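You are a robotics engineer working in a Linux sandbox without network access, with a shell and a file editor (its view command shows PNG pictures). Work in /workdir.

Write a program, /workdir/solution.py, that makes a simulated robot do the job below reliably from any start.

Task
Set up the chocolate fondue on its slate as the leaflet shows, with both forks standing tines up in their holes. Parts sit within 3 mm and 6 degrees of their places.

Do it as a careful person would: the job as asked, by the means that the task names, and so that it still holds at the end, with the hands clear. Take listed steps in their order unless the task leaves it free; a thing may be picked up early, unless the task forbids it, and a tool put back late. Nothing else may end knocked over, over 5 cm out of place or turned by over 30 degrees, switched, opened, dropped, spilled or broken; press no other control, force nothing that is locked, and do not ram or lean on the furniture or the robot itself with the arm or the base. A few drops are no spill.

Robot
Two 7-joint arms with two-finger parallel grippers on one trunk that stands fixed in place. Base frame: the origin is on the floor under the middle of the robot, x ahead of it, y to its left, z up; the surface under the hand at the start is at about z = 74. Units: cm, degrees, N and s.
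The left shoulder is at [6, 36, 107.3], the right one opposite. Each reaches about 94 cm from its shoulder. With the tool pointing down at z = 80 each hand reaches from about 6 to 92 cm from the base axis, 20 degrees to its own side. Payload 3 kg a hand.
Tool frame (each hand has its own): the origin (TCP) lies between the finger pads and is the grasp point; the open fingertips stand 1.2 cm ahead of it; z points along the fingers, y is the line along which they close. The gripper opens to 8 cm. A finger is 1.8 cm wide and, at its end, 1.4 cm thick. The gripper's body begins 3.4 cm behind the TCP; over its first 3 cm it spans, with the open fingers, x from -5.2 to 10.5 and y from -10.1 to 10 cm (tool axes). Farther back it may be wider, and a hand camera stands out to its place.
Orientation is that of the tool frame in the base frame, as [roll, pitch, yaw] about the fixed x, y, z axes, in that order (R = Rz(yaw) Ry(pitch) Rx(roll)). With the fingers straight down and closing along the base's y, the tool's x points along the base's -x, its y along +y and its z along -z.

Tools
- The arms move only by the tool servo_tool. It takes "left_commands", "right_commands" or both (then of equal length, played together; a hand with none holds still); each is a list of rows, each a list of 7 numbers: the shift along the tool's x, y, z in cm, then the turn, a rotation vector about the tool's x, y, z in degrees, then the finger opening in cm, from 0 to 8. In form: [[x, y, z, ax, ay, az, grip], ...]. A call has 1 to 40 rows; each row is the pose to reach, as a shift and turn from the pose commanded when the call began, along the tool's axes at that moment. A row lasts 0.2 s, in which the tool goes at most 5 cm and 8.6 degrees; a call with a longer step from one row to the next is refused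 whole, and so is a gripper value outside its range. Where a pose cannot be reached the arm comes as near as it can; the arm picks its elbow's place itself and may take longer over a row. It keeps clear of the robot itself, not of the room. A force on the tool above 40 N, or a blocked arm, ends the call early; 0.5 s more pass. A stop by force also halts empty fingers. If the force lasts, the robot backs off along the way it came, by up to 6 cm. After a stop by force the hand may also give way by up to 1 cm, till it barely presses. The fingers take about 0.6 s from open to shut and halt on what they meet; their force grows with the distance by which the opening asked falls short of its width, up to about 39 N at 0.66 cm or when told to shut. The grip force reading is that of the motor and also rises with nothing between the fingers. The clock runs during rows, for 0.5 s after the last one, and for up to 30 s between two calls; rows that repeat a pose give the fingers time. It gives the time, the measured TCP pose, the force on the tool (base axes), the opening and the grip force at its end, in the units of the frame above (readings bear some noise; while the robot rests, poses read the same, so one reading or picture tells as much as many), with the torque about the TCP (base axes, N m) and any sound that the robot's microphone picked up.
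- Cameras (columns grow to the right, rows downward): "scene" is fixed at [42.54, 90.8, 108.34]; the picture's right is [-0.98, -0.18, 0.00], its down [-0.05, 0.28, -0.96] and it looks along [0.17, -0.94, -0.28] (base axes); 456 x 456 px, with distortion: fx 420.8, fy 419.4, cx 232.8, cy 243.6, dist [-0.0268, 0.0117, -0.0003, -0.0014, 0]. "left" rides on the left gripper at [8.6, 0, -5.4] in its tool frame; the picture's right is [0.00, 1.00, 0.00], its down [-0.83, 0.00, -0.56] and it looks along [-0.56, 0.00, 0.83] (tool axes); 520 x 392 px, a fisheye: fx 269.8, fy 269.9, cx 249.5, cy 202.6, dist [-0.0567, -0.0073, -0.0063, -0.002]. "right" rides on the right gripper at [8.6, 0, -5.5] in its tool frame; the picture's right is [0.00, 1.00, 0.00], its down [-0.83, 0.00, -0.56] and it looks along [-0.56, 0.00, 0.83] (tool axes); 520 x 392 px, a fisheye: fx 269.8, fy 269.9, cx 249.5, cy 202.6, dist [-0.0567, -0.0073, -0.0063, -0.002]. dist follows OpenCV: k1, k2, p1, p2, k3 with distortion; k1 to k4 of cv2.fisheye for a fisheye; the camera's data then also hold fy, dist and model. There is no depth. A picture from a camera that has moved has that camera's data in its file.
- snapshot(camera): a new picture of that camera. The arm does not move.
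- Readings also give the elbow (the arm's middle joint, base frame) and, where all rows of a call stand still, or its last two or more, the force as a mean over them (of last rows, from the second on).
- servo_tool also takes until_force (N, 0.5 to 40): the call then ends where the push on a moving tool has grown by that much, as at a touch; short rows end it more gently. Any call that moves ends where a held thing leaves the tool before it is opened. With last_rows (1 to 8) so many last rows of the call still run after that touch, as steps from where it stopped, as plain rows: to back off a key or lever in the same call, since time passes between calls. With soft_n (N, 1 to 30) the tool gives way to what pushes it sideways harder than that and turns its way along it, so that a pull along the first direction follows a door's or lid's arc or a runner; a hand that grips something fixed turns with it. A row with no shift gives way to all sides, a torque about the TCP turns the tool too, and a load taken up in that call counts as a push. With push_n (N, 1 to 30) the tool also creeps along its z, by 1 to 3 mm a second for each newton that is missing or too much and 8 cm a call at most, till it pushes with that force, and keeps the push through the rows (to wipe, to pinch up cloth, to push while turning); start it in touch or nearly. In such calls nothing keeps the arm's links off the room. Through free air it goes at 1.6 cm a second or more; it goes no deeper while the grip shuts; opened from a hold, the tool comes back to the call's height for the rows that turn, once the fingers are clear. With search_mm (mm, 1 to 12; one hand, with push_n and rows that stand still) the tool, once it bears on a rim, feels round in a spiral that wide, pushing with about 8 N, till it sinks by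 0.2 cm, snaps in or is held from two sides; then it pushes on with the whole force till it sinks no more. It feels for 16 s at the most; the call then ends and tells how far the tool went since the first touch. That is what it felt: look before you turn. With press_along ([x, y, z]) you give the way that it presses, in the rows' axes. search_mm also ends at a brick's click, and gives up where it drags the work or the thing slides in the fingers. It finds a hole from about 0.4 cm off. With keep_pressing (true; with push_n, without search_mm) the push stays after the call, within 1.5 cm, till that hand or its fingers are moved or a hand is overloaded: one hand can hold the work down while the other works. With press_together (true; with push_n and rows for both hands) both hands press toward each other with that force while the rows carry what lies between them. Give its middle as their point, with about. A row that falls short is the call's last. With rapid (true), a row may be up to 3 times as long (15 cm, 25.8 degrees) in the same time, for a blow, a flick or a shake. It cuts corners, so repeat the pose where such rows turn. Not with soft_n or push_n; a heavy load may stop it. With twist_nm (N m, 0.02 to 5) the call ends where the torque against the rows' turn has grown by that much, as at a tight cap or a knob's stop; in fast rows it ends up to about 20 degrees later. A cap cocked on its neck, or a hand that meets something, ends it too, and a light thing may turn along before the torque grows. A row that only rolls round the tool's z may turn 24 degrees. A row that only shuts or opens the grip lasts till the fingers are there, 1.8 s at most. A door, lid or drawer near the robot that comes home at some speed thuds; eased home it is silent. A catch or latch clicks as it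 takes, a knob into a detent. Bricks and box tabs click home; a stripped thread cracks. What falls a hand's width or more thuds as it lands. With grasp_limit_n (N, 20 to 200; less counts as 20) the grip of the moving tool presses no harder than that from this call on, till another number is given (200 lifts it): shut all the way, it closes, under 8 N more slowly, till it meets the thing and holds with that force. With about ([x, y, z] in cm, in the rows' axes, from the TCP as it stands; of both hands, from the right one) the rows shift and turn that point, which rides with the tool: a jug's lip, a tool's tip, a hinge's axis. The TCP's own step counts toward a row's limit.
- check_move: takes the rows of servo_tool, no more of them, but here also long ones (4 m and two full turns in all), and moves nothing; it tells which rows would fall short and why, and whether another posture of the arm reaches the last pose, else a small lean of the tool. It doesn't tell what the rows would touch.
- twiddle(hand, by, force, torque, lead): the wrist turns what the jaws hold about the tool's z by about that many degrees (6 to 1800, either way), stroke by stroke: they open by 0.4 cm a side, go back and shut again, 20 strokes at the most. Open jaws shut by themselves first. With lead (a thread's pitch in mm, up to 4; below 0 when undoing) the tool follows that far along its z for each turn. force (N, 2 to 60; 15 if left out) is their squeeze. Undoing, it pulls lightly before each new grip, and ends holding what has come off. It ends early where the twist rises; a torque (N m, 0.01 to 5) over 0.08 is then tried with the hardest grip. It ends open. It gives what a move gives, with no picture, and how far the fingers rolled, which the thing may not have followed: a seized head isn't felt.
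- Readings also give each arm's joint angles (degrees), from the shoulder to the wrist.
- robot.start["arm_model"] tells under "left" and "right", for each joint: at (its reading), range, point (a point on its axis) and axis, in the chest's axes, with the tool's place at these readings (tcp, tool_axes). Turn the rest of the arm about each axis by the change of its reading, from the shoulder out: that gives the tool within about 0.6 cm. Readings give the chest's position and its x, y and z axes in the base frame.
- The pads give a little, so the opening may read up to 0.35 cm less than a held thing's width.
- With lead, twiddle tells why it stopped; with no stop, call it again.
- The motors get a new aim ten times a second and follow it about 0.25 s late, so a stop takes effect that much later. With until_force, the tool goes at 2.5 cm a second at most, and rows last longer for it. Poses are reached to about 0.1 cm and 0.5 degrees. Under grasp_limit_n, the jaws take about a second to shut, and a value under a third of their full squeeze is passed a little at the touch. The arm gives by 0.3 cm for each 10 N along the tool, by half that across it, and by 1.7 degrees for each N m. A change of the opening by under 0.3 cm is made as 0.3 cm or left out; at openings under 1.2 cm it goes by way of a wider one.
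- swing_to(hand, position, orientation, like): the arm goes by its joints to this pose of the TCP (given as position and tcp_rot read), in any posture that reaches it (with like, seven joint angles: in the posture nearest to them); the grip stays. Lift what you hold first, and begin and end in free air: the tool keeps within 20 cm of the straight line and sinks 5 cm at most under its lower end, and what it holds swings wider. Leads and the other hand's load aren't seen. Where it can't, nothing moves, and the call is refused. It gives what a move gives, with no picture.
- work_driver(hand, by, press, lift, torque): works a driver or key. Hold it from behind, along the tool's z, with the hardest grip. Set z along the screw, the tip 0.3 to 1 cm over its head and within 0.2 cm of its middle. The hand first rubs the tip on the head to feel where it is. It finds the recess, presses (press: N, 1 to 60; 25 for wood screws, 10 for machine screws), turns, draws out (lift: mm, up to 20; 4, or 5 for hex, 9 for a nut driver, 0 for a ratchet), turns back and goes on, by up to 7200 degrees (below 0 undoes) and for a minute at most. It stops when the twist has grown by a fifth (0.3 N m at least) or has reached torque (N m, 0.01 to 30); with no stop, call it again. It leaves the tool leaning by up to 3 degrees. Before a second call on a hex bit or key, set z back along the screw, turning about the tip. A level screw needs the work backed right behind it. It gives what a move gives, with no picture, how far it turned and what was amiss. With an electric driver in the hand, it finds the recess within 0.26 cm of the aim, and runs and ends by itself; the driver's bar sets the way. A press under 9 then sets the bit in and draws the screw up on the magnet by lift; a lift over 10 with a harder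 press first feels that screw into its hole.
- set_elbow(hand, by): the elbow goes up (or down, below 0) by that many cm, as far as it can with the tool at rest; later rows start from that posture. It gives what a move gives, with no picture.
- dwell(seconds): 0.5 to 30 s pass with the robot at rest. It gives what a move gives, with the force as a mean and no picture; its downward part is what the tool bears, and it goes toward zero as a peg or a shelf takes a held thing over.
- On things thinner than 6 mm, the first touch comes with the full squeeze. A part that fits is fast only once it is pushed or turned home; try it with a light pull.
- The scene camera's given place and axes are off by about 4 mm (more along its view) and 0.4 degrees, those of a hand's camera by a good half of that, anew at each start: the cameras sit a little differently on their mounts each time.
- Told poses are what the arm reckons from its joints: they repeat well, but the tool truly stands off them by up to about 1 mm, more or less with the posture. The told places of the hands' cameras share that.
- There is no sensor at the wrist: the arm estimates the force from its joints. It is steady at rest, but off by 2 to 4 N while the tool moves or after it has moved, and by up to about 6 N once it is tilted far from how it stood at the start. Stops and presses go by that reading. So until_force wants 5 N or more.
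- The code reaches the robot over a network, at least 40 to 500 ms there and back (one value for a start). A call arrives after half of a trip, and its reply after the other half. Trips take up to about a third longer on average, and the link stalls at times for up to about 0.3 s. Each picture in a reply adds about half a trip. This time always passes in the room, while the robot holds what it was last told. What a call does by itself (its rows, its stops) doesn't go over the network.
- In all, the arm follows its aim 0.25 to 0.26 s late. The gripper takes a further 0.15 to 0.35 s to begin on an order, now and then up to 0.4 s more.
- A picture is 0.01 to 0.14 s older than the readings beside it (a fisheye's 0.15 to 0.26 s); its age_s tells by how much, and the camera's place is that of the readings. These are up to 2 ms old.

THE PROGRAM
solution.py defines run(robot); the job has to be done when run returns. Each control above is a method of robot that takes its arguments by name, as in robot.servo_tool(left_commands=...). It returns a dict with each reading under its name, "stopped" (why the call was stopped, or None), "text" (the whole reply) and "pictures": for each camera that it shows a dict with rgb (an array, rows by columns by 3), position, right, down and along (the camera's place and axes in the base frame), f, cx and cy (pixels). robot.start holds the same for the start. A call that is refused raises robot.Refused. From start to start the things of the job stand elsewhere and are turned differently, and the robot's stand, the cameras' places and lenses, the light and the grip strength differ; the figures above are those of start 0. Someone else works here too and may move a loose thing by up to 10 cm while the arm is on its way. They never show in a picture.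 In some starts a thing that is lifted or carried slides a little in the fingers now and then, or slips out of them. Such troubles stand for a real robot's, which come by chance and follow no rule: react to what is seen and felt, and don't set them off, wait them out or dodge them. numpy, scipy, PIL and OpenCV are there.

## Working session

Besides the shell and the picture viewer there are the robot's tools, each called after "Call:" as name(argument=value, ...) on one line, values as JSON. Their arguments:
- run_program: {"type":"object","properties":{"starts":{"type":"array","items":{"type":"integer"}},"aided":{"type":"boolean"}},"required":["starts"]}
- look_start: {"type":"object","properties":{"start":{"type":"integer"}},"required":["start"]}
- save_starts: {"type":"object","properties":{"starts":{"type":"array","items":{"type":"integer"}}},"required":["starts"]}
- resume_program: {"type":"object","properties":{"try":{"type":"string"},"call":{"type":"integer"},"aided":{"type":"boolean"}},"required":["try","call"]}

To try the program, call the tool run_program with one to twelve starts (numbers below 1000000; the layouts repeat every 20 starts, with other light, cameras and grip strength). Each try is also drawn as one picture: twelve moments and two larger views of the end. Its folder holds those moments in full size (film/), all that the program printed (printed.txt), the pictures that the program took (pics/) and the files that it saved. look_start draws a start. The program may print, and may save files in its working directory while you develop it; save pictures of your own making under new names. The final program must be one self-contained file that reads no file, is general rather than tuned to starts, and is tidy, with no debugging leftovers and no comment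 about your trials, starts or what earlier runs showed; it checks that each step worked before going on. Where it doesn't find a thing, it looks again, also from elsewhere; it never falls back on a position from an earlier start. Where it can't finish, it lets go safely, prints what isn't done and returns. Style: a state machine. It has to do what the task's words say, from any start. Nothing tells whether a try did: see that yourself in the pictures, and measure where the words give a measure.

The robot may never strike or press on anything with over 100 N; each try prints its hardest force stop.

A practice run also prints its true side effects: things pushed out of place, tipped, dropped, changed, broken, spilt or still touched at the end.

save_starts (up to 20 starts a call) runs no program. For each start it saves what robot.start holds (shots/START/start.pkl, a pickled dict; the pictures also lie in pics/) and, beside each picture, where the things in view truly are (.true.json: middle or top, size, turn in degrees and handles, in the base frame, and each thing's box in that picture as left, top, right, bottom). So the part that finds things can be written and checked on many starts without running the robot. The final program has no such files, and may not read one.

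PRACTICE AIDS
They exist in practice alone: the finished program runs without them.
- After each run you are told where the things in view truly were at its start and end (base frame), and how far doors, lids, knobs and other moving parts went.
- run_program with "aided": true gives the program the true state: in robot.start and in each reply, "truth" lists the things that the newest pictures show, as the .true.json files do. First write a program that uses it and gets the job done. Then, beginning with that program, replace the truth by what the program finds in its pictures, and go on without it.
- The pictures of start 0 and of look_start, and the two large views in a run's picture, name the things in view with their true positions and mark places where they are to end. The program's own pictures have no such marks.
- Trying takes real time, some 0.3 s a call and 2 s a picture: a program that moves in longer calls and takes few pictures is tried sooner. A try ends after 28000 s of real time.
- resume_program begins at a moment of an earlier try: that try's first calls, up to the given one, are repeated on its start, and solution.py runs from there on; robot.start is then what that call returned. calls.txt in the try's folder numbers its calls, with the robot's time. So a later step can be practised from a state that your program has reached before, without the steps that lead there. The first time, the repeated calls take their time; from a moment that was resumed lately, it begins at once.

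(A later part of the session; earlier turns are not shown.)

Call:
run_program(starts=[0,1,2,3,4,5,6,7], aided=true)

```text
start 0: the program did not end by itself; ended at 259 s after 104 calls; force stops 0; side effects: fondue leg is still touched; picture: runs/012_start0/film.png
truly, at the start (base frame, cm): fondue slate middle [69.2, 9.4, 75.0], turned -32.0 degrees; warmer leg middle [60.9, -7.2, 79.6], turned -75.0 degrees; warmer leg middle [62.3, -12.6, 79.6], turned -75.0 degrees; warmer leg middle [56.3, -11.3, 79.6], turned -75.0 degrees; fondue fork middle [66.3, -5.8, 83.3], turned -75.0 degrees; fondue fork middle [67.7, -11.3, 83.3], turned -75.0 degrees; warmer candle middle [47.4, 6.8, 74.9], turned 64.0 degrees; warmer ring middle [51.9, 32.3, 74.5], turned -15.0 degrees; fondue pot middle [70.8, 29.6, 76.9], turned 97.0 degrees; grooved post middle [66.0, -37.4, 82.1], turned 90.0 degrees; grooved post middle [71.0, -33.4, 82.1], turned 180.0 degrees; fork holder middle [61.6, -9.9, 75.3], turned -75.0 degrees; grooved post middle [76.0, -37.4, 82.1], turned 90.0 degrees; grooved post middle [81.0, -33.4, 82.1], turned 90.0 degrees; post holder middle [73.5, -35.4, 75.2], turned -90.0 degrees; lamp roof middle [83.5, -22.2, 77.3], turned -92.0 degrees
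truly, at the end (base frame, cm): fondue slate middle [69.2, 9.4, 75.0], turned -32.0 degrees; warmer leg middle [60.9, -7.2, 79.6], turned -76.0 degrees; warmer leg middle [62.3, -12.6, 79.6], turned -76.0 degrees; warmer leg middle [66.0, 6.7, 88.8], turned -21.0 degrees; fondue fork middle [66.3, -5.8, 83.3], turned -76.0 degrees; fondue fork middle [67.7, -11.2, 83.3], turned -76.0 degrees; warmer candle middle [66.3, 11.2, 76.3], turned 65.0 degrees; warmer ring middle [51.9, 32.3, 74.5], turned -15.0 degrees; fondue pot middle [70.8, 29.6, 76.9], turned 97.0 degrees; fork holder middle [61.6, -9.9, 75.3], turned -76.0 degrees; fondue leaflet middle [95.7, 13.6, 87.3], turned -88.0 degrees; lamp roof middle [83.5, -22.2, 77.3], turned -92.0 degrees; grooved post middle [71.0, -33.4, 82.1], turned 180.0 degrees; grooved post middle [81.0, -33.4, 82.1], turned 90.0 degrees; grooved post middle [66.0, -37.4, 82.1], turned 90.0 degrees

start 1: the program ran to its end; ended at 1149 s after 486 calls; force stops 0; side effects: none; picture: runs/012_start1/film.png
truly, at the start (base frame, cm): fondue slate middle [61.0, 1.1, 75.0], turned 158.0 degrees; warmer leg middle [66.4, -15.9, 79.6], turned -118.0 degrees; warmer leg middle [63.8, -20.9, 79.6], turned -118.0 degrees; warmer leg middle [60.3, -15.8, 79.6], turned -118.0 degrees; fondue fork middle [71.3, -18.5, 83.3], turned -118.0 degrees; fondue fork middle [68.7, -23.5, 83.3], turned -118.0 degrees; warmer candle middle [81.7, -0.9, 74.9], turned 73.0 degrees; warmer ring middle [55.4, 20.8, 74.5], turned -115.0 degrees; fondue pot middle [76.0, 20.9, 76.9], turned 86.0 degrees; fork holder middle [65.1, -18.4, 75.3], turned -118.0 degrees; grooved post middle [71.0, -42.4, 82.1], turned 90.0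 degrees; grooved post middle [76.0, -38.4, 82.1], turned 180.0 degrees
truly, at the end (base frame, cm): fondue slate middle [61.0, 1.1, 75.0], turned 158.0 degrees; warmer leg middle [68.6, -1.9, 79.0], turned -127.0 degrees; warmer leg middle [63.6, 4.4, 79.0], turned -174.0 degrees; warmer leg middle [60.7, -3.1, 79.0], turned -40.0 degrees; fondue fork middle [52.0, 0.9, 82.7], turned 159.0 degrees; fondue fork middle [51.1, 1.0, 76.5], turned -32.0 degrees; warmer candle middle [64.3, -0.2, 76.3], turned 162.0 degrees; warmer ring middle [64.3, -0.2, 82.5], turned -82.0 degrees; fondue pot middle [65.3, 2.1, 85.2], turned 157.0 degrees; grooved post middle [71.0, -42.4, 82.1], turned 90.0 degrees; grooved post middle [76.0, -38.4, 82.1], turned 180.0 degrees; fork holder middle [65.1, -18.4, 75.3], turned -118.0 degrees
Not done: fork 2 (no hand can get at the fork).

start 2: the program ran to its end; ended at 1061 s after 414 calls; force stops 0; side effects: none; picture: runs/012_start2/film.png
truly, at the start (base frame, cm): fondue slate middle [65.0, 0.8, 75.0], turned -79.0 degrees; warmer leg middle [63.7, -17.6, 79.6], turned -106.0 degrees; warmer leg middle [62.2, -23.0, 79.6], turned -106.0 degrees; warmer leg middle [57.7, -18.8, 79.6], turned -106.0 degrees; fondue fork middle [69.0, -19.2, 83.3], turned -106.0 degrees; fondue fork middle [67.4, -24.5, 83.3], turned -106.0 degrees; warmer candle middle [50.7, -8.4, 74.9], turned 14.0 degrees; warmer ring middle [50.7, 24.4, 74.5], turned -112.0 degrees; fondue pot middle [70.3, 21.9, 76.9], turned -175.0 degrees; fork holder middle [62.9, -20.3, 75.3], turned -106.0 degrees; grooved post middle [66.0, -42.4, 82.1], turned 90.0 degrees; grooved post middle [71.0, -38.4, 82.1], turned 180.0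 degrees; fondue leaflet middle [92.8, 6.4, 87.3], turned -89.0 degrees; grooved post middle [76.0, -42.4, 82.1], turned 90.0 degrees; grooved post middle [81.0, -38.4, 82.1], turned 90.0 degrees; post holder middle [73.5, -40.4, 75.2], turned -90.0 degrees
truly, at the end (base frame, cm): fondue slate middle [65.0, 0.8, 75.0], turned -79.0 degrees; warmer leg middle [68.7, 2.7, 79.0], turned 11.0 degrees; warmer leg middle [63.5, 8.8, 79.0], turned 166.0 degrees; warmer leg middle [60.8, 1.2, 79.0], turned -15.0 degrees; fondue fork middle [70.0, -6.7, 82.7], turned -79.0 degrees; fondue fork middle [63.1, -8.0, 82.7], turned -79.0 degrees; warmer candle middle [64.3, 4.3, 76.3], turned -154.0 degrees; warmer ring middle [64.3, 4.2, 82.5], turned -79.0 degrees; fondue pot middle [61.8, 3.7, 85.2], turned -79.0 degrees; grooved post middle [66.0, -42.4, 82.1], turned 90.0 degrees; grooved post middle [71.0, -38.4, 82.1], turned 180.0 degrees; fork holder middle [63.0, -20.3, 75.3], turned -106.0 degrees; chimney cap middle [63.3, -51.8, 75.0], turned -90.0 degrees; grooved post middle [76.0, -42.4, 82.1], turned 90.0 degrees
The fondue is set up.

start 3: the program ran to its end; ended at 687 s after 296 calls; force stops 0; side effects: none; picture: runs/012_start3/film.png
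truly, at the start (base frame, cm): fondue slate middle [72.3, -0.5, 75.0], turned 156.0 degrees; warmer leg middle [66.8, -20.3, 79.6], turned -65.0 degrees; warmer leg middle [69.2, -25.3, 79.6], turned -65.0 degrees; warmer leg middle [63.0, -25.1, 79.6], turned -65.0 degrees; fondue fork middle [71.8, -17.9, 83.3], turned -65.0 degrees; fondue fork middle [74.2, -23.0, 83.3], turned -65.0 degrees; warmer candle middle [52.0, 1.4, 74.9], turned 66.0 degrees; warmer ring middle [60.5, 18.2, 74.5], turned -92.0 degrees; fondue pot middle [77.0, 18.7, 76.9], turned -92.0 degrees; fork holder middle [68.0, -22.8, 75.3], turned -65.0 degrees; grooved post middle [71.0, -47.4, 82.1], turned 90.0 degrees; grooved post middle [76.0, -43.4, 82.1], turned 180.0 degrees; grooved post middle [81.0, -47.4, 82.1], turned 90.0 degrees; post holder middle [78.5, -45.4, 75.2], turned -90.0 degrees; grooved post middle [86.0, -43.4, 82.1], turned 90.0 degrees; chimney cap middle [68.3, -56.8, 75.0], turned -90.0 degrees
truly, at the end (base frame, cm): fondue slate middle [72.3, -0.5, 75.0], turned 156.0 degrees; warmer leg middle [75.0, 2.7, 79.0], turned -27.0 degrees; warmer leg middle [79.7, -3.8, 79.0], turned -99.0 degrees; warmer leg middle [71.8, -4.6, 79.0], turned -39.0 degrees; fondue fork middle [70.4, 4.0, 76.5], turned 135.0 degrees; fondue fork middle [63.3, -0.3, 82.7], turned -24.0 degrees; warmer candle middle [75.5, -1.9, 76.3], turned -163.0 degrees; warmer ring middle [75.5, -1.9, 82.5], turned 156.0 degrees; fondue pot middle [76.6, 0.5, 85.2], turned 156.0 degrees; grooved post middle [71.0, -47.4, 82.1], turned 90.0 degrees; fork holder middle [68.0, -22.7, 75.3], turned -65.0 degrees
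Not done: fork 2 (no hand can get at the fork).

start 4: the program ran to its end; ended at 46 s after 19 calls; force stops 0; side effects: none; picture: runs/012_start4/film.png
truly, at the start (base frame, cm): fondue slate middle [72.2, -1.1, 75.0], turned -7.0 degrees; warmer leg middle [57.3, -16.3, 79.6], turned -88.0 degrees; warmer leg middle [57.5, -21.9, 79.6], turned -88.0 degrees; warmer leg middle [51.9, -19.3, 79.6], turned -88.0 degrees; fondue fork middle [62.8, -16.0, 83.3], turned -88.0 degrees; fondue fork middle [63.0, -21.6, 83.3], turned -88.0 degrees; warmer candle middle [55.6, -2.5, 74.9], turned 71.0 degrees; warmer ring middle [53.7, 26.2, 74.5], turned -52.0 degrees; fondue pot middle [72.3, 18.0, 76.9], turned 171.0 degrees; fork holder middle [57.4, -19.1, 75.3], turned -88.0 degrees; grooved post middle [66.0, -42.4, 82.1], turned 90.0 degrees; grooved post middle [71.0, -38.4, 82.1], turned 180.0 degrees; grooved post middle [76.0, -42.4, 82.1], turned 90.0 degrees; grooved post middle [81.0, -38.4, 82.1], turned 90.0 degrees; post holder middle [73.5, -40.4, 75.2], turned -90.0 degrees
truly, at the end (base frame, cm): fondue slate middle [72.2, -1.1, 75.0], turned -7.0 degrees; warmer leg middle [57.3, -16.3, 79.6], turned -88.0 degrees; warmer leg middle [57.5, -21.9, 79.6], turned -88.0 degrees; warmer leg middle [51.9, -19.3, 79.6], turned -88.0 degrees; fondue fork middle [62.8, -16.0, 83.3], turned -88.0 degrees; fondue fork middle [63.0, -21.6, 83.3], turned -88.0 degrees; warmer candle middle [55.6, -2.5, 74.9], turned 71.0 degrees; warmer ring middle [53.7, 26.2, 74.5], turned -52.0 degrees; fondue pot middle [72.3, 18.0, 76.9], turned 171.0 degrees; grooved post middle [66.0, -42.4, 82.1], turned 90.0 degrees; fork holder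 middle [57.4, -19.1, 75.3], turned -88.0 degrees; grooved post middle [71.0, -38.4, 82.1], turned 180.0 degrees; chimney cap middle [63.3, -51.8, 75.0], turned -90.0 degrees; grooved post middle [76.0, -42.4, 82.1], turned 90.0 degrees
Not done: candle, leg 1, leg 2, leg 3, ring, pot, fork 1, fork 2 (not found: holder).

start 5: the program ran to its end; ended at 308 s after 147 calls; force stops 0; side effects: none; picture: runs/012_start5/film.png
truly, at the start (base frame, cm): fondue slate middle [59.1, 2.3, 75.0], turned -3.0 degrees; warmer leg middle [70.4, -20.4, 79.6], turned -99.0 degrees; warmer leg middle [69.6, -26.0, 79.6], turned -99.0 degrees; warmer leg middle [64.6, -22.4, 79.6], turned -99.0 degrees; fondue fork middle [75.9, -21.3, 83.3], turned -99.0 degrees; fondue fork middle [75.0, -26.8, 83.3], turned -99.0 degrees; warmer candle middle [55.1, -15.9, 74.9], turned -109.0 degrees; warmer ring middle [51.7, 21.2, 74.5], turned -90.0 degrees; fondue pot middle [72.1, 22.5, 76.9], turned -94.0 degrees; grooved post middle [71.0, -47.4, 82.1], turned 90.0 degrees; grooved post middle [76.0, -43.4, 82.1], turned 180.0 degrees; fork holder middle [70.0, -23.2, 75.3], turned -99.0 degrees; grooved post middle [81.0, -47.4, 82.1], turned 90.0 degrees; chimney cap middle [68.3, -56.8, 75.0], turned -90.0 degrees; post holder middle [78.5, -45.4, 75.2], turned -90.0 degrees; grooved post middle [86.0, -43.4, 82.1], turned 90.0 degrees
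truly, at the end (base frame, cm): fondue slate middle [59.1, 2.3, 75.0], turned -3.0 degrees; warmer leg middle [55.4, -20.0, 74.7], turned 64.0 degrees; warmer leg middle [69.6, -25.9, 79.6], turned -99.0 degrees; warmer leg middle [51.0, 2.8, 79.0], turned -180.0 degrees; fondue fork middle [75.9, -21.3, 83.3], turned -99.0 degrees; fondue fork middle [75.0, -26.8, 83.3], turned -99.0 degrees; warmer candle middle [55.7, 2.5, 76.3], turned -78.0 degrees; warmer ring middle [51.7, 21.2, 74.5], turned -90.0 degrees; fondue pot middle [72.1, 22.5, 76.9], turned -94.0 degrees; grooved post middle [71.0, -47.4, 82.1], turned 90.0 degrees
Not done: leg 1, leg 3, ring, pot, fork 1, fork 2 (the leg isn't where it was).

start 6: the program ran to its end; ended at 972 s after 371 calls; force stops 0; side effects: none; picture: runs/012_start6/film.png
truly, at the start (base frame, cm): fondue slate middle [65.3, 2.6, 75.0], turned 23.0 degrees; warmer leg middle [66.7, -16.3, 79.6], turned -80.0 degrees; warmer leg middle [67.6, -21.8, 79.6], turned -80.0 degrees; warmer leg middle [61.7, -20.0, 79.6], turned -80.0 degrees; fondue fork middle [72.1, -15.4, 83.3], turned -80.0 degrees; fondue fork middle [73.1, -20.9, 83.3], turned -80.0 degrees; warmer candle middle [48.2, -17.8, 74.9], turned -8.0 degrees; warmer ring middle [55.6, 26.0, 74.5], turned 90.0 degrees; fondue pot middle [72.9, 22.2, 76.9], turned -107.0 degrees; fork holder middle [67.2, -19.1, 75.3], turned -80.0 degrees; grooved post middle [66.0, -42.4, 82.1], turned 90.0 degrees; grooved post middle [71.0, -38.4, 82.1], turned 180.0 degrees; grooved post middle [76.0, -42.4, 82.1], turned 90.0 degrees; grooved post middle [81.0, -38.4, 82.1], turned 90.0 degrees; post holder middle [73.5, -40.4, 75.2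], turned -90.0 degrees; lamp roof middle [83.5, -27.2, 77.3], turned -92.0 degrees
truly, at the end (base frame, cm): fondue slate middle [65.3, 2.6, 75.0], turned 23.0 degrees; warmer leg middle [57.9, -0.5, 79.0], turned -63.0 degrees; warmer leg middle [65.7, -1.5, 79.0], turned 125.0 degrees; warmer leg middle [62.7, 5.8, 79.0], turned -60.0 degrees; fondue fork middle [63.6, 9.6, 76.5], turned -86.0 degrees; fondue fork middle [72.9, -20.9, 83.3], turned -81.0 degrees; warmer candle middle [62.1, 1.3, 76.3], turned 26.0 degrees; warmer ring middle [62.1, 1.2, 82.5], turned 23.0 degrees; fondue pot middle [63.1, -1.1, 85.2], turned 23.0 degrees; grooved post middle [66.0, -42.4, 82.1], turned 90.0 degrees; grooved post middle [71.0, -38.4, 82.1], turned 180.0 degrees; chimney cap middle [63.3, -51.8, 75.0], turned -90.0 degrees
Not done: fork 1, fork 2 (the fork isn't where it was).

start 7: the program ran to its end; ended at 810 s after 359 calls; force stops 0; side effects: none; picture: runs/012_start7/film.png
truly, at the start (base frame, cm): fondue slate middle [69.0, 2.5, 75.0], turned -8.0 degrees; warmer leg middle [64.4, -19.2, 79.6], turned -63.0 degrees; warmer leg middle [67.0, -24.2, 79.6], turned -63.0 degrees; warmer leg middle [60.8, -24.2, 79.6], turned -63.0 degrees; fondue fork middle [69.3, -16.7, 83.3], turned -63.0 degrees; fondue fork middle [71.9, -21.6, 83.3], turned -63.0 degrees; warmer candle middle [47.6, 4.0, 74.9], turned 143.0 degrees; warmer ring middle [50.3, 21.1, 74.5], turned 90.0 degrees; fondue pot middle [64.1, 21.4, 76.9], turned -176.0 degrees; grooved post middle [71.0, -38.4, 82.1], turned 180.0 degrees; fork holder middle [65.7, -21.7, 75.3], turned -63.0 degrees; grooved post middle [66.0, -42.4, 82.1], turned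 90.0 degrees; grooved post middle [76.0, -42.4, 82.1], turned 90.0 degrees; grooved post middle [81.0, -38.4, 82.1], turned 90.0 degrees; lamp roof middle [83.5, -27.2, 77.3], turned -92.0 degrees; post holder middle [73.5, -40.4, 75.2], turned -90.0 degrees
truly, at the end (base frame, cm): fondue slate middle [69.0, 2.5, 75.0], turned -8.0 degrees; warmer leg middle [67.2, -1.3, 79.0], turned 23.0 degrees; warmer leg middle [60.9, 3.5, 79.0], turned -165.0 degrees; warmer leg middle [68.3, 6.6, 79.0], turned -41.0 degrees; fondue fork middle [77.6, 4.8, 82.7], turned -8.0 degrees; fondue fork middle [75.9, -22.4, 74.5], turned -33.0 degrees; warmer candle middle [65.5, 3.0, 76.3], turned 106.0 degrees; warmer ring middle [65.5, 2.9, 82.5], turned -7.0 degrees; fondue pot middle [65.2, 0.3, 85.2], turned -8.0 degrees; grooved post middle [66.0, -42.4, 82.1], turned 90.0 degrees; grooved post middle [71.0, -38.4, 82.1], turned 180.0 degrees; chimney cap middle [63.3, -51.8, 75.0], turned -90.0 degrees; fork holder middle [65.7, -21.5, 75.3], turned -63.0 degrees; grooved post middle [76.0, -42.4, 82.1], turned 90.0 degrees
Not done: fork 2 (no hand can get at the fork).
```

```bash
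cd /workdir && python an.py 012 2>&1 | cut -c1-220; tail -20 runs/012_start0/printed.txt; head -30 runs/012_start4/dev.txt
```

```text
Traceback (most recent call last):
  File "/workdir/an.py", line 6, in <module>
    L=pickle.load(open(d+'/log.pkl','rb')); txt=open(d+'/dev.txt').read().split('\n')
                  ~~~~^^^^^^^^^^^^^^^^^^^
FileNotFoundError: [Errno 2] No such file or directory: 'runs/012_start0/log.pkl'
look_around  t0.0
    [0] find slate m1.71 0.79/222 [72.24 -0.87 74.  ] -7
    [0] find holder m1.27 0.62/69 [ 78.63 -56.25  74.  ] -151
    [0] find pot m1.19 0.63/139 [72.28 15.74 74.  ] 174
    [0] find ring m1.43 0.60/172 [53.62 26.49 74.  ] -52
    [0] find candle m1.93 0.99/53 [55.67 -2.35 74.  ] 0
    [1] find slate m1.46 0.58/222 [72.23 -0.98 74.  ] -7
    [1] find holder m1.28 0.58/106 [ 57.28 -19.02  74.  ] -88
    [1] find pot m0.95 0.52/138 [72.19 15.98 74.  ] 171
    [1] find ring m1.55 0.68/173 [53.63 26.86 74.  ] -52
    [1] find candle m1.92 0.99/53 [55.57 -2.38 74.  ] 0
    [2] find slate m1.88 0.93/222 [72.25 -0.88 74.  ] -7
    [2] find holder m1.12 0.42/105 [ 57.45 -17.11  74.  ] 93
    [2] find pot m1.60 0.88/139 [72.03 15.81 74.  ] 173
    [2] find ring m1.38 0.61/141 [53.53 26.48 74.  ] -52
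    [2] find candle m1.92 0.99/52 [55.62 -2.33 74.  ] 0
    [3] find slate m1.55 0.64/222 [72.08 -0.95 74.  ] -7
    [3] find holder m0.00
    [3] find pot m1.30 0.77/138 [72.   16.22 74.  ] 172
    [3] find ring m0.98 0.44/112 [53.56 25.91 74.  ] -39
    [3] find candle m1.93 0.98/52 [55.33 -2.4  74.  ] 0
    [4] find slate m1.72 0.76/221 [72.41 -0.67 74.  ] -6
    [4] find holder m0.00
    [4] find pot m1.26 0.65/137 [72.22 15.68 74.  ] 172
    [4] find ring m1.53 0.63/170 [53.72 26.52 74.  ] -52
    [4] find candle m1.94 0.98/53 [55.81 -2.23 74.  ] 0
    [5] find slate m1.49 0.62/222 [72.36 -1.2  74.  ] -7
    [5] find holder m1.29 0.60/106 [ 57.32 -19.33  74.  ] -88
    [5] find pot m1.01 0.56/137 [72.04 15.27 74.  ] 170
    [5] find ring m0.00
```

```bash
cd /workdir && ls -la runs/012_start0 runs/012_start0/pics | head -40; cat runs/012_start0/printed.txt | tail; tail -12 runs/012_start0/calls.txt | cut -c1-200; free -m; python an.py 012_start{1,2,3,5,6,7} 2>&1 | cut -c1-200
```

```text
runs/012_start0:
total 1244
drwxr-xr-x  4 agent agent    4096 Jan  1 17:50 .
drwxr-xr-x 50 agent agent    4096 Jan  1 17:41 ..
-rw-r--r--  1 agent agent    2159 Jan  1  1970 calls.txt
drwxr-xr-x  2 agent agent    4096 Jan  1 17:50 film
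-rw-r--r--  1 agent agent 1163679 Jan  1  1970 film.png
drwxr-xr-x  2 agent agent    4096 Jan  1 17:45 pics
-rw-r--r--  1 agent agent       0 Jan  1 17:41 printed.txt
-rw-r--r--  1 agent agent   85100 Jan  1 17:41 solution.py

runs/012_start0/pics:
total 10180
drwxr-xr-x 2 agent agent   4096 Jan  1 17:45 .
drwxr-xr-x 4 agent agent   4096 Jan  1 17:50 ..
-rw-r--r-- 1 agent agent    272 Jan  1  1970 000_left.json
-rw-r--r-- 1 agent agent 294521 Jan  1  1970 000_left.png
-rw-r--r-- 1 agent agent    271 Jan  1  1970 000_right.json
-rw-r--r-- 1 agent agent 267397 Jan  1  1970 000_right.png
-rw-r--r-- 1 agent agent    276 Jan  1  1970 000_scene.json
-rw-r--r-- 1 agent agent 311979 Jan  1  1970 000_scene.png
-rw-r--r-- 1 agent agent    271 Jan  1  1970 003_left.json
-rw-r--r-- 1 agent agent 291696 Jan  1  1970 003_left.png
-rw-r--r-- 1 agent agent    273 Jan  1  1970 007_right.json
-rw-r--r-- 1 agent agent 265085 Jan  1  1970 007_right.png
-rw-r--r-- 1 agent agent    275 Jan  1  1970 010_right.json
-rw-r--r-- 1 agent agent 259858 Jan  1  1970 010_right.png
-rw-r--r-- 1 agent agent    273 Jan  1  1970 012_right.json
-rw-r--r-- 1 agent agent 259909 Jan  1  1970 012_right.png
-rw-r--r-- 1 agent agent    272 Jan  1  1970 015_right.json
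-rw-r--r-- 1 agent agent 250898 Jan  1  1970 015_right.png
-rw-r--r-- 1 agent agent    277 Jan  1  1970 019_left.json
-rw-r--r-- 1 agent agent 284963 Jan  1  1970 019_left.png
-rw-r--r-- 1 agent agent    273 Jan  1  1970 021_left.json
-rw-r--r-- 1 agent agent 284770 Jan  1  1970 021_left.png
-rw-r--r-- 1 agent agent    272 Jan  1  1970 024_left.json
-rw-r--r-- 1 agent agent 287361 Jan  1  1970 024_left.png
-rw-r--r-- 1 agent agent    275 Jan  1  1970 026_left.json
-rw-r--r-- 1 agent agent 280606 Jan  1  1970 026_left.png
-rw-r--r-- 1 agent agent    273 Jan  1  1970 029_left.json
93 239.2 s servo_tool
94 239.3 s snapshot
95 242.6 s servo_tool
96 242.7 s snapshot
97 244.0 s servo_tool
98 245.2 s servo_tool
99 246.3 s servo_tool
100 247.5 s servo_tool
101 249.5 s servo_tool
102 251.3 s servo_tool
103 251.3 s snapshot
104 259.1 s servo_tool
               total        used        free      shared  buff/cache   available
Mem:            3984         366        3546          13         296        3618
Swap:              0           0           0
== runs/012_start1 138 pics; lowers 38
    carry candle t78.1 | DROP candle 10 22 [69.16 -0.48 79.08]
    carry candle t78.1 | SETBACK forced drop
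    search candle t91.7 | LOCATE candle 3 0.97 126 [73.59 -1.27 74.  ] [-0.09  0.02  1.  ]
    search candle t91.7 | truth [([73.6, -1.1, 74.9], 91.0, 0)]
    insert candle t145.4 | lower True [-0.01  0.01  0.84] -> [-0.03  0.02  0.7 ] [0.4, 1.6, 1.3]
    insert candle t145.4 | lower True [-0.03  0.02  0.7 ] -> [-0.02  0.03  0.44] [0.3, -0.4, 1.4]
    align leg 1 t199.0 | SETBACK the leg isn't seen in the fingers
    search leg 1 t207.6 | LOCATE leg 3 0.55 191 [60.61 -3.09 75.59] [-0.45 -0.04  0.89]
    search leg 1 t207.6 | truth [([66.4, -15.9, 79.6], -118.0, 0), ([63.8, -20.9, 79.6], -118.0, 0), ([59.0, -3.1, 79.2], -57.0, 28)]
    search leg 1 t207.6 | LOCATE leg 7 0.68 448 [60.63 -3.15 75.71] [-0.46 -0.01  0.89]
    search leg 1 t207.6 | truth [([66.4, -15.9, 79.6], -118.0, 0), ([63.8, -20.9, 79.6], -118.0, 0), ([59.0, -3.1, 79.2], -57.0, 28)]
    approach leg 1 t262.2 | TROUBLE the leg isn't where it was
    search leg 1 t266.4 | LOCATE leg 3 0.61 195 [60.64 -3.14 75.93] [-0.47 -0.03  0.88]
    search leg 1 t266.4 | truth [([66.4, -15.9, 79.6], -118.0, 0), ([63.8, -20.9, 79.6], -118.0, 0), ([59.0, -3.1, 79.2], -57.0, 28)]
    approach leg 1 t307.2 | SETBACK stopped in row 6 (left hand): the force on the tool changed by as much as was asked; the commanded pos
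    insert leg 1 t357.6 | lower True [0.05 0.04 1.19] -> [0.07 0.04 1.19] [0.7, -0.4, -0.1]
    insert leg 1 t357.6 | lower True [0.07 0.04 1.19] -> [0.11 0.04 1.15] [0.0, 0.3, -0.7]
    feel leg 1 t372.9 | lower True [-0.47  1.15  2.33] -> [-0.4   1.15  1.15] [0.5, 0.2, -0.9]
    feel leg 1 t372.9 | slid 0.27
    insert leg 2 t431.8 | lower True [0.06 0.04 1.13] -> [0.07 0.04 0.77] [0.2, 0.4, -1.5]
    carry fork 2 t677.8 | DROP fork 5 34 [ 68.53 -23.57  90.81]
    carry fork 2 t677.8 | SETBACK forced drop
    search fork 2 t688.6 | LOCATE fork 3 0.88 181 [ 77.16 -32.75  74.7 ] [-0.68  0.7   0.21]
    search fork 2 t688.6 | truth [([52.0, 0.9, 82.7], 158.0, 0), ([71.8, -26.9, 76.2], -144.0, 78)]
    feel fork 2 t776.0 | lower True [1.14 0.14 3.8 ] -> [1.15 0.06 1.63] [1.4, 0.9, 1.9]
    feel fork 2 t776.0 | slid 0.24
    insert fork 2 t787.7 | lower True [-0.01 -0.03  1.6 ] -> [-0.06 -0.07  1.35] [1.5, 2.9, 2.6]
    insert fork 2 t787.7 | lower True [-0.06 -0.07  1.35] -> [ 0.03 -0.    1.29] [1.2, 3.8, 0.4]
    feel fork 2 t798.1 | lower True [1.17 0.17 2.98] -> [1.17 0.16 1.2 ] [1.1, 0.4, 1.3]
    feel fork 2 t798.1 | slid 0.02
    check fork 2 t819.1 | TROUBLE the fork doesn't sit as it should
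    grasp fork 2 t840.7 | SETBACK the fingers missed the fork
    insert fork 2 t885.0 | lower True [ 0.02 -0.02  1.63] -> [ 0.04 -0.01  1.41] [1.2, -0.6, 1.2]
    insert fork 2 t885.0 | lower True [ 0.04 -0.01  1.41] -> [ 0.11 -0.    0.91] [1.1, -0.3, 0.4]
    feel fork 2 t901.4 | lower False [-0.99 -0.45  2.69] -> [-0.93 -0.48  0.94] [0.8, -0.5, 4.9]
    feel fork 2 t901.4 | SETBACK the fork's end isn't felt
    feel fork 2 t914.1 | lower True [-0.96 -0.42  3.67] -> [-0.91 -0.52  0.93] [0.9, -0.4, 1.8]
    feel fork 2 t914.1 | slid -0.49
    insert fork 2 t923.9 | lower True [-0.01 -0.09  1.67] -> [ 0.09 -0.13  1.39] [1.6, -0.9, 0.4]
    insert fork 2 t923.9 | lower True [ 0.09 -0.13  1.39] -> [ 0.11 -0.18  1.38] [1.2, -0.9, 0.2]
    feel fork 2 t939.3 | lower True [-0.97 -0.5   3.07] -> [-0.98 -0.44  1.39] [1.2, 2.3, 1.2]
    feel fork 2 t939.3 | slid -0.48
    insert fork 2 t948.3 | lower True [0.01 0.02 1.63] -> [0.05 0.03 1.37] [0.4, -0.6, 1.3]
    insert fork 2 t948.3 | lower True [0.05 0.03 1.37] -> [0.11 0.01 1.37] [1.6, 0.1, -0.1]
    feel fork 2 t963.7 | lower True [-0.98 -0.47  3.04] -> [-0.92 -0.48  1.34] [0.9, -0.6, 0.8]
    feel fork 2 t963.7 | slid -0.49
    insert fork 2 t972.5 | lower True [-0.04  0.02  1.72] -> [ 0.09 -0.02  1.35] [1.7, 1.5, 0.2]
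    insert fork 2 t972.5 | lower True [ 0.09 -0.02  1.35] -> [ 0.1  -0.06  1.34] [1.8, -0.3, 0.3]
    feel fork 2 t987.7 | lower True [-0.9  -0.51  3.09] -> [-0.85 -0.52  1.34] [2.1, 1.4, 0.4]
    feel fork 2 t987.7 | slid -0.5
    insert fork 2 t996.5 | lower True [0.02 0.13 1.62] -> [0.05 0.14 1.35] [1.6, -0.5, 2.1]
    insert fork 2 t996.5 | lower True [0.05 0.14 1.35] -> [0.16 0.08 1.32] [0.6, -0.3, 1.7]
    feel fork 2 t1007.3 | lower False [0.25 1.01 2.04] -> [0.35 1.   0.01] [1.4, -0.9, 5.7]
    feel fork 2 t1007.3 | SETBACK the fork's end isn't felt
    feel fork 2 t1019.9 | lower False [-0.78  0.64  3.65] -> [-0.67  0.58  0.01] [1.9, -1.0, 3.9]
    feel fork 2 t1019.9 | SETBACK the fork's end isn't felt
    feel fork 2 t1034.2 | lower False [-0.77  0.57  3.66] -> [-0.71  0.51  0.03] [1.6, -0.4, 4.6]
    feel fork 2 t1034.2 | SETBACK the fork's end isn't felt
    feel fork 2 t1048.4 | lower False [-0.81  0.42  3.59] -> [-0.72  0.53 -0.  ] [1.2, -0.3, 4.9]
    feel fork 2 t1048.4 | SETBACK the fork's end isn't felt
    check fork 2 t1079.5 | TROUBLE the fork doesn't sit as it should
    approach fork 2 t1085.9 | TROUBLE the fork has moved
    approach fork 2 t1104.8 | TROUBLE the fork isn't where it was
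    search fork 2 t1118.6 | LOCATE fork 3 0.83 166 [55.54  7.77 76.06] [-0.56 -0.83  0.06]
    search fork 2 t1118.6 | truth [([52.0, 0.9, 82.7], 159.0, 0), ([51.1, 1.0, 76.5], -32.0, 90)]
    choose fork 2 t1132.2 | TROUBLE no hand can get at the fork
    park fork 2 t1132.2 | Not done: fork 2 (no hand can get at the fork).
    [18] lift candle true offset in tool [-0.28  0.05  0.04] tilt 0 w 3.69
    [27] lift leg true offset in tool [-0.09  0.08  2.52] tilt 0 w 1.39
    [28] align leg true offset in tool [-0.06 -0.21  2.41] tilt 4 w 0.82
    [47] lift leg true offset in tool [-0.23  0.09  0.29] tilt 28 w 1.38
    [99] lift fork true offset in tool [-0.14  0.04  0.25] tilt 78 w 0.97
    [115] align fork true offset in tool [ 0.23  0.12 -0.46] tilt 1 w 0.22
    [119] align fork true offset in tool [ 0.5   0.08 -0.51] tilt 1 w 0.21
    [123] align fork true offset in tool [ 0.76  0.07 -0.54] tilt 4 w 0.21
== runs/012_start2 124 pics; lowers 16
    carry candle t75.0 | DROP candle 9 18 [63.47  3.35 79.13]
    carry candle t75.0 | SETBACK forced drop
    search candle t89.7 | LOCATE candle 3 0.88 153 [52.55 -2.1  73.8 ] [ 0.04 -0.07  1.  ]
    search candle t89.7 | truth [([52.6, -2.1, 74.9], -128.0, 180)]
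    insert candle t140.0 | lower True [-0.03  0.    0.89] -> [0.09 0.   0.32] [1.1, -1.1, -0.6]
    carry leg 1 t177.0 | DROP leg 21 27 [68.57  2.72 78.51]
    carry leg 1 t177.0 | SETBACK forced drop
    search leg 1 t191.9 | LOCATE leg 3 0.56 126 [ 63.83 -17.48  76.38] [-0.08  0.24  0.97]
    search leg 1 t191.9 | truth [([63.7, -17.6, 79.6], -106.0, 0), ([62.2, -23.0, 79.6], -106.0, 0), ([71.5, -7.1, 76.7], 138.0, 90)]
    search leg 1 t191.9 | LOCATE leg 7 0.66 503 [74.16 -4.21 76.48] [-0.67 -0.74  0.03]
    search leg 1 t191.9 | truth [([63.7, -17.6, 79.6], -106.0, 0), ([62.2, -23.0, 79.6], -106.0, 0), ([71.5, -7.1, 76.7], 138.0, 90)]
    feel leg 3 t295.0 | lower True [ 0.67 -1.08  3.04] -> [ 0.64 -1.03  0.9 ] [-2.3, 3.1, -1.1]
    feel leg 3 t295.0 | slid -0.01
    carry leg 1 t358.8 | DROP leg 28 34 [68.65  2.79 79.05]
    carry leg 1 t358.8 | SETBACK forced drop
    search leg 1 t376.3 | LOCATE leg 3 0.73 191 [68.78  2.7  75.17] [-0. -0.  1.]
    search leg 1 t376.3 | truth [([68.7, 2.7, 79.0], 11.0, 0), ([62.2, -23.0, 79.6], -106.0, 0), ([60.9, 1.2, 79.0], -15.0, 0)]
    carry leg 2 t436.9 | SOUND ['heard: thud']
    carry leg 2 t436.9 | DROP leg 14 27 [63.14  2.6  85.11]
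    carry leg 2 t436.9 | SETBACK forced drop
    search leg 2 t451.6 | LOCATE leg 3 0.6 168 [62.17  2.84 76.74] [ 0.11 -0.99 -0.  ]
    search leg 2 t451.6 | truth [([68.7, 2.7, 79.0], 11.0, 0), ([62.6, -1.0, 76.7], 4.0, 90), ([60.9, 1.2, 79.0], -15.0, 0)]
    feel leg 2 t532.0 | lower True [1.27 0.04 3.08] -> [ 1.24 -0.05  0.92] [-1.9, 2.8, 0.0]
    feel leg 2 t532.0 | slid 0.03
    align leg 2 t541.7 | SETBACK the leg isn't seen in the fingers
    align leg 2 t548.0 | SETBACK the leg isn't seen in the fingers
    align leg 2 t554.3 | SETBACK the leg isn't seen in the fingers
    align leg 2 t562.0 | SETBACK the leg isn't seen in the fingers
    align leg 2 t568.3 | SETBACK the leg isn't seen in the fingers
    align leg 2 t574.6 | SETBACK the leg isn't seen in the fingers
    put_back leg 2 t574.6 | lower True [-5.7   1.76  3.63] -> [-5.66  1.73  1.7 ] [0.2, 0.1, 0.1]
    check leg 2 t595.6 | TROUBLE the leg doesn't sit as it should
    feel slot t655.5 | lower True [-0.35  1.15  3.06] -> [-0.35  1.19  0.91] [0.7, -1.5, -0.7]
    feel slot t655.5 | slid 0.08
    check slot t681.4 | TROUBLE the leg doesn't sit as it should
    insert fork 1 t890.8 | lower True [ 0.13 -0.03  1.7 ] -> [ 0.14 -0.07  1.4 ] [1.1, 0.6, -0.3]
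    insert fork 1 t890.8 | lower True [ 0.14 -0.07  1.4 ] -> [ 0.17 -0.1   1.4 ] [0.7, 0.3, -0.3]
    feel fork 1 t906.8 | lower True [-1.04 -0.41  3.02] -> [-1.08 -0.34  1.4 ] [0.7, 0.8, -1.7]
    feel fork 1 t906.8 | slid 0.0
    carry fork 2 t949.1 | DROP fork 13 18 [63.17 -8.07 78.07]
    carry fork 2 t949.1 | SETBACK forced drop
    search fork 2 t963.3 | LOCATE fork 3 0.87 135 [63.22 -8.06 74.53] [ 0. -0.  1.]
    search fork 2 t963.3 | truth [([70.0, -6.7, 82.7], -79.0, 0), ([63.1, -8.0, 82.7], -78.0, 0)]
    [18] lift candle true offset in tool [ 0.26  0.04 -0.24] tilt 180 w 3.67
== runs/012_start3 96 pics; lowers 7
    feel leg 1 t117.6 | lower True [0.4  0.99 3.08] -> [0.48 1.   0.94] [-0.5, 0.0, -0.4]
    feel leg 1 t117.6 | slid 1.13
    carry leg 3 t186.7 | DROP leg 20 29 [75.    2.82 83.6 ]
    carry leg 3 t186.7 | SETBACK forced drop
    search leg 3 t198.9 | LOCATE leg 3 0.59 197 [72.25  0.76 76.  ] [0. 0. 1.]
    search leg 3 t198.9 | truth [([72.4, 0.7, 79.9], -3.0, 0), ([79.7, -3.8, 79.0], -99.0, 0), ([71.8, -4.6, 79.0], -39.0, 0)]
    search leg 3 t198.9 | LOCATE leg 7 0.64 453 [72.3   0.77 76.  ] [0. 0. 1.]
    search leg 3 t198.9 | truth [([72.4, 0.7, 79.9], -3.0, 0), ([79.7, -3.8, 79.0], -99.0, 0), ([71.8, -4.6, 79.0], -39.0, 0)]
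    feel leg 3 t271.6 | STOP stopped in row 1 (right hand): the held thing left the tool; the commanded pose is now the measured one
    feel leg 3 t271.6 | SETBACK stopped in row 1 (right hand): the held thing left the tool; the commanded pose is now the measured on
    search leg 3 t277.6 | LOCATE leg 3 0.71 191 [74.93  2.77 75.15] [0.01 0.   1.  ]
    search leg 3 t277.6 | truth [([75.0, 2.7, 79.0], -27.0, 0), ([79.7, -3.8, 79.0], -99.0, 0), ([71.8, -4.6, 79.0], -39.0, 0)]
    carry ring t333.1 | DROP ring 2 21 [60.38 18.35 82.52]
    carry ring t333.1 | SETBACK forced drop
    search ring t342.4 | LOCATE ring 3 0.54 490 [60.21 18.3  74.  ] [0. 0. 1.]
    search ring t342.4 | truth [([60.3, 18.2, 74.5], -92.0, 0)]
    search ring t342.4 | LOCATE ring 7 0.57 1190 [60.2 18.3 74. ] [0. 0. 1.]
    search ring t342.4 | truth [([60.3, 18.2, 74.5], -92.0, 0)]
    carry fork 1 t548.5 | DROP fork 28 36 [63.38 -0.44 78.81]
    carry fork 1 t548.5 | SETBACK forced drop
    search fork 1 t562.8 | LOCATE fork 3 0.85 157 [64.53 -1.79 76.3 ] [0.7  0.72 0.03]
    search fork 1 t562.8 | truth [([70.4, 4.0, 76.5], 135.0, 90), ([74.1, -23.0, 83.3], -65.0, 0)]
    carry fork 1 t606.9 | DROP fork 9 20 [66.09 -6.   78.78]
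    carry fork 1 t606.9 | SETBACK forced drop
    search fork 1 t617.3 | LOCATE fork 3 0.67 181 [ 68.96 -11.81  74.  ] [0. 0. 1.]
    search fork 1 t617.3 | truth [([70.4, 4.0, 76.5], 135.0, 90), ([68.9, -11.9, 82.1], -46.0, 0)]
    choose fork 1 t682.1 | TROUBLE no hand can get at the fork
    park fork 1 t682.1 | Not done: fork 2 (no hand can get at the fork).
    [18] lift leg true offset in tool [ 0.04 -0.05  1.16] tilt 0 w 1.3
    [43] lift leg true offset in tool [ 0.25  0.02 -0.06] tilt 0 w 1.39
    [44] align leg true offset in tool [0.57 0.02 3.06] tilt 1 w 1.42
== runs/012_start5 45 pics; lowers 3
    carry candle t69.3 | DROP candle 12 19 [55.78  2.63 78.8 ]
    carry candle t69.3 | SETBACK forced drop
    search candle t80.6 | LOCATE candle 3 0.96 156 [55.63 -0.08 76.  ] [0. 0. 1.]
    search candle t80.6 | truth [([55.5, -0.2, 76.9], -75.0, 0)]
    carry leg 1 t148.7 | DROP leg 8 22 [61.08 -6.64 79.1 ]
    carry leg 1 t148.7 | SETBACK forced drop
    search leg 1 t159.2 | LOCATE leg 3 0.61 211 [61.26 -5.87 74.47] [ 0.19 -0.98  0.05]
    search leg 1 t159.2 | truth [([70.4, -20.4, 79.6], -99.0, 0), ([69.6, -25.9, 79.6], -99.0, 0), ([62.1, -9.8, 74.7], -170.0, 90)]
    feel leg 2 t223.0 | lower True [ 0.46 -0.93  2.65] -> [ 0.43 -0.96  0.62] [-0.9, -3.5, -0.3]
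    feel leg 2 t223.0 | slid 0.04
    sight leg 1 t240.0 | SETBACK no clear way
    sight leg 1 t242.9 | SETBACK no clear way
    sight leg 1 t245.4 | SETBACK no clear way
    sight leg 1 t245.4 | SETBACK no clear way
    sight leg 1 t245.4 | SETBACK no clear way
    carry leg 1 t281.6 | DROP leg 10 22 [61.82 -1.43 80.67]
    carry leg 1 t281.6 | SETBACK forced drop
    search leg 1 t292.1 | LOCATE leg 3 0.84 172 [ 58.96 -21.62  74.67] [-0.89  0.45  0.01]
    search leg 1 t292.1 | truth [([55.4, -20.0, 74.7], 64.0, 90), ([69.6, -25.9, 79.6], -99.0, 0), ([51.0, 2.8, 79.0], -180.0, 180)]
    choose leg 1 t303.8 | TROUBLE the leg isn't where it was
    park leg 1 t303.8 | Not done: leg 1, leg 3, ring, pot, fork 1, fork 2 (the leg isn't where it was).
== runs/012_start6 117 pics; lowers 14
    carry candle t74.0 | DROP candle 11 20 [54.61 -1.94 77.98]
    carry candle t74.0 | SETBACK forced drop
    search candle t88.6 | LOCATE candle 3 0.96 153 [49.96 -3.78 73.93] [-0.15 -0.02  0.99]
    search candle t88.6 | truth [([49.8, -3.7, 74.9], 5.0, 0)]
    approach candle t103.6 | TROUBLE the candle has moved
    carry leg 1 t202.2 | DROP leg 21 25 [62.63  5.89 78.25]
    carry leg 1 t202.2 | SETBACK forced drop
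    search leg 1 t216.3 | LOCATE leg 3 0.71 191 [62.63  5.74 75.1 ] [-0.01 -0.    1.  ]
    search leg 1 t216.3 | truth [([66.7, -16.3, 79.6], -80.0, 0), ([67.6, -21.8, 79.6], -80.0, 0), ([62.7, 5.8, 79.0], -60.0, 0)]
    carry leg 2 t266.9 | SOUND ['heard: thud']
    carry leg 2 t266.9 | DROP leg 16 40 [62.43 -8.67 83.71]
    carry leg 2 t266.9 | SETBACK forced drop
    search leg 2 t280.4 | LOCATE leg 3 0.73 200 [ 63.33 -10.32  74.  ] [0. 0. 1.]
    search leg 2 t280.4 | truth [([63.3, -10.2, 77.9], -25.0, 0), ([67.6, -21.8, 79.6], -80.0, 0), ([62.7, 5.8, 79.0], -60.0, 0)]
    approach leg 2 t294.4 | TROUBLE the leg isn't where it was
    search leg 2 t312.6 | LOCATE leg 3 0.67 198 [ 63.34 -10.4   74.  ] [0. 0. 1.]
    search leg 2 t312.6 | truth [([63.3, -10.2, 77.9], -25.0, 0), ([67.6, -21.8, 79.6], -80.0, 0), ([62.7, 5.8, 79.0], -60.0, 0)]
    carry leg 3 t426.6 | DROP leg 6 24 [ 66.96 -16.16  86.71]
    carry leg 3 t426.6 | SETBACK forced drop
    search leg 3 t438.5 | LOCATE leg 3 0.79 187 [ 57.46 -35.98  74.49] [-0.25  0.97  0.02]
    search leg 3 t438.5 | truth [([57.9, -0.5, 79.0], -63.0, 0), ([56.6, -32.1, 74.7], 15.0, 90), ([62.7, 5.8, 79.0], -60.0, 0)]
    approach slot t477.7 | TROUBLE the leg isn't where it was
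    search slot t503.7 | LOCATE leg 3 0.74 212 [ 55.69 -28.47  74.47] [ 0.24 -0.97  0.04]
    search slot t503.7 | truth [([57.9, -0.5, 79.0], -63.0, 0), ([56.6, -32.1, 74.7], 15.0, 90), ([62.7, 5.8, 79.0], -60.0, 0)]
    feel leg 3 t594.8 | lower True [ 0.31 -1.06  3.03] -> [ 0.38 -1.02  1.02] [1.7, 0.9, 0.0]
    feel leg 3 t594.8 | slid 0.11
    approach ring t635.7 | TROUBLE the ring has moved
    carry fork 1 t800.5 | DROP fork 20 25 [71.61  9.04 78.23]
    carry fork 1 t800.5 | SETBACK forced drop
    search fork 1 t815.7 | LOCATE fork 3 0.85 128 [71.68  8.91 74.  ] [0. 0. 1.]
    search fork 1 t815.7 | truth [([71.6, 9.1, 82.7], -159.0, 0), ([72.9, -20.9, 83.3], -81.0, 0)]
    approach fork 1 t830.2 | TROUBLE the fork has moved
    feel fork 1 t881.0 | lower False [-0.09  0.93  2.98] -> [-0.12  0.94  0.19] [1.7, 0.0, 5.6]
    feel fork 1 t881.0 | SETBACK the fork's end isn't felt
    feel fork 1 t894.5 | lower False [-0.08  0.97  4.08] -> [-0.02  0.99  0.7 ] [1.8, -0.2, 5.4]
    feel fork 1 t894.5 | SETBACK the fork's end isn't felt
    feel fork 1 t907.6 | lower False [-0.1   1.07  3.57] -> [-0.11  1.03  0.71] [1.0, 0.3, 5.0]
    feel fork 1 t907.6 | SETBACK the fork's end isn't felt
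    feel fork 1 t920.2 | lower False [0.94 0.67 3.61] -> [0.98 0.63 0.7 ] [1.9, 1.6, 4.1]
    feel fork 1 t920.2 | SETBACK the fork's end isn't felt
    feel fork 1 t933.4 | lower False [1.01 0.54 3.63] -> [1.03 0.51 0.76] [1.4, 1.1, 3.7]
    feel fork 1 t933.4 | SETBACK the fork's end isn't felt
    feel fork 1 t946.9 | lower False [0.98 0.51 3.62] -> [1.05 0.53 0.76] [1.6, 1.7, 4.8]
    feel fork 1 t946.9 | SETBACK the fork's end isn't felt
    put_back fork 1 t953.7 | lower True [ 0.72 -0.    1.46] -> [ 0.73 -0.02  0.75] [2.1, 0.1, 2.2]
    check fork 1 t966.1 | TROUBLE the fork isn't where it was
    park fork 1 t966.1 | Not done: fork 1, fork 2 (the fork isn't where it was).
    [22] lift candle true offset in tool [ 0.19  0.01 -0.18] tilt 0 w 3.78
    [109] lift fork true offset in tool [ 0.4   0.01 -0.62] tilt 0 w 0.21
== runs/012_start7 104 pics; lowers 15
    carry candle t64.4 | DROP candle 2 18 [48.65  4.15 79.11]
    carry candle t64.4 | SETBACK forced drop
    search candle t74.6 | LOCATE candle 3 0.98 156 [47.47  4.24 74.  ] [0. 0. 1.]
    search candle t74.6 | truth [([47.5, 4.2, 74.9], 143.0, 0)]
    carry leg 1 t152.4 | DROP leg 2 27 [ 60.61 -23.11  79.19]
    carry leg 1 t152.4 | SETBACK forced drop
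    search leg 1 t160.9 | LOCATE leg 3 0.92 191 [ 60.86 -24.22  75.72] [-0.  0.  1.]
    search leg 1 t160.9 | truth [([64.4, -19.2, 79.6], -63.0, 0), ([67.0, -24.2, 79.6], -63.0, 0), ([60.8, -24.2, 79.6], -63.0, 0)]
    carry leg 2 t252.6 | SOUND ['heard: thud']
    carry leg 2 t252.6 | DROP leg 17 28 [61.01  3.6  88.16]
    carry leg 2 t252.6 | SETBACK forced drop
    search leg 2 t264.4 | LOCATE leg 3 0.72 212 [58.68  6.72 76.66] [ 0.38 -0.93 -0.01]
    search leg 2 t264.4 | truth [([64.4, -19.2, 79.6], -63.0, 0), ([60.1, 3.1, 76.7], -158.0, 90), ([68.3, 6.6, 79.0], -40.0, 0)]
    approach leg 2 t298.0 | TROUBLE the leg has moved
    feel leg 2 t365.0 | lower True [ 1.07 -0.27  3.15] -> [ 1.1  -0.3   0.93] [0.2, -0.7, 1.2]
    feel leg 2 t365.0 | slid 0.04
    insert leg 2 t373.9 | lower True [-0.03  0.02  1.18] -> [-0.01  0.03  0.89] [0.5, -1.4, 1.4]
    insert leg 2 t373.9 | lower True [-0.01  0.03  0.89] -> [-0.04  0.04  0.89] [0.6, -1.4, 1.9]
    feel leg 2 t383.2 | lower True [ 1.08 -0.43  2.15] -> [ 1.08 -0.47  0.96] [-2.2, -0.7, 2.2]
    feel leg 2 t383.2 | slid 0.05
    align leg 2 t391.6 | SETBACK the leg isn't seen in the fingers
    insert leg 2 t399.3 | lower True [ 0.02 -0.01  1.11] -> [-0.   -0.    0.91] [-1.9, -0.3, 0.3]
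    insert leg 2 t399.3 | lower True [-0.   -0.    0.91] -> [-0.02  0.02  0.9 ] [-1.9, -0.8, -0.4]
    feel leg 2 t409.6 | lower True [ 1.07 -0.4   2.1 ] -> [ 1.05 -0.38  0.94] [0.1, -0.2, 1.5]
    feel leg 2 t409.6 | slid 0.04
    insert leg 2 t420.5 | lower True [0.07 0.09 1.18] -> [0.05 0.04 0.76] [-1.0, -0.4, 0.9]
    approach leg 3 t436.2 | SETBACK no clear way
    carry fork 1 t623.3 | DROP fork 17 21 [77.67  4.75 78.26]
    carry fork 1 t623.3 | SETBACK forced drop
    search fork 1 t636.0 | LOCATE fork 3 0.93 133 [77.67  4.84 74.47] [-0.01 -0.    1.  ]
    search fork 1 t636.0 | truth [([77.6, 4.8, 82.7], -11.0, 1), ([71.9, -21.6, 83.3], -63.0, 0)]
    carry fork 2 t687.6 | DROP fork 11 34 [ 73.93 -13.6   78.75]
    carry fork 2 t687.6 | SETBACK forced drop
    search fork 2 t699.2 | LOCATE fork 3 0.85 182 [ 80.37 -15.47  74.51] [-0.56 -0.83  0.05]
    search fork 2 t699.2 | truth [([77.6, 4.8, 82.7], -11.0, 1), ([75.9, -22.4, 74.5], -33.0, 90)]
    sight fork 1 t730.5 | SETBACK the arm falls short of its aim
    sight fork 1 t745.9 | SETBACK the arm falls short of its aim
    choose fork 1 t801.5 | TROUBLE no hand can get at the fork
    park fork 1 t801.5 | Not done: fork 2 (no hand can get at the fork).
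```

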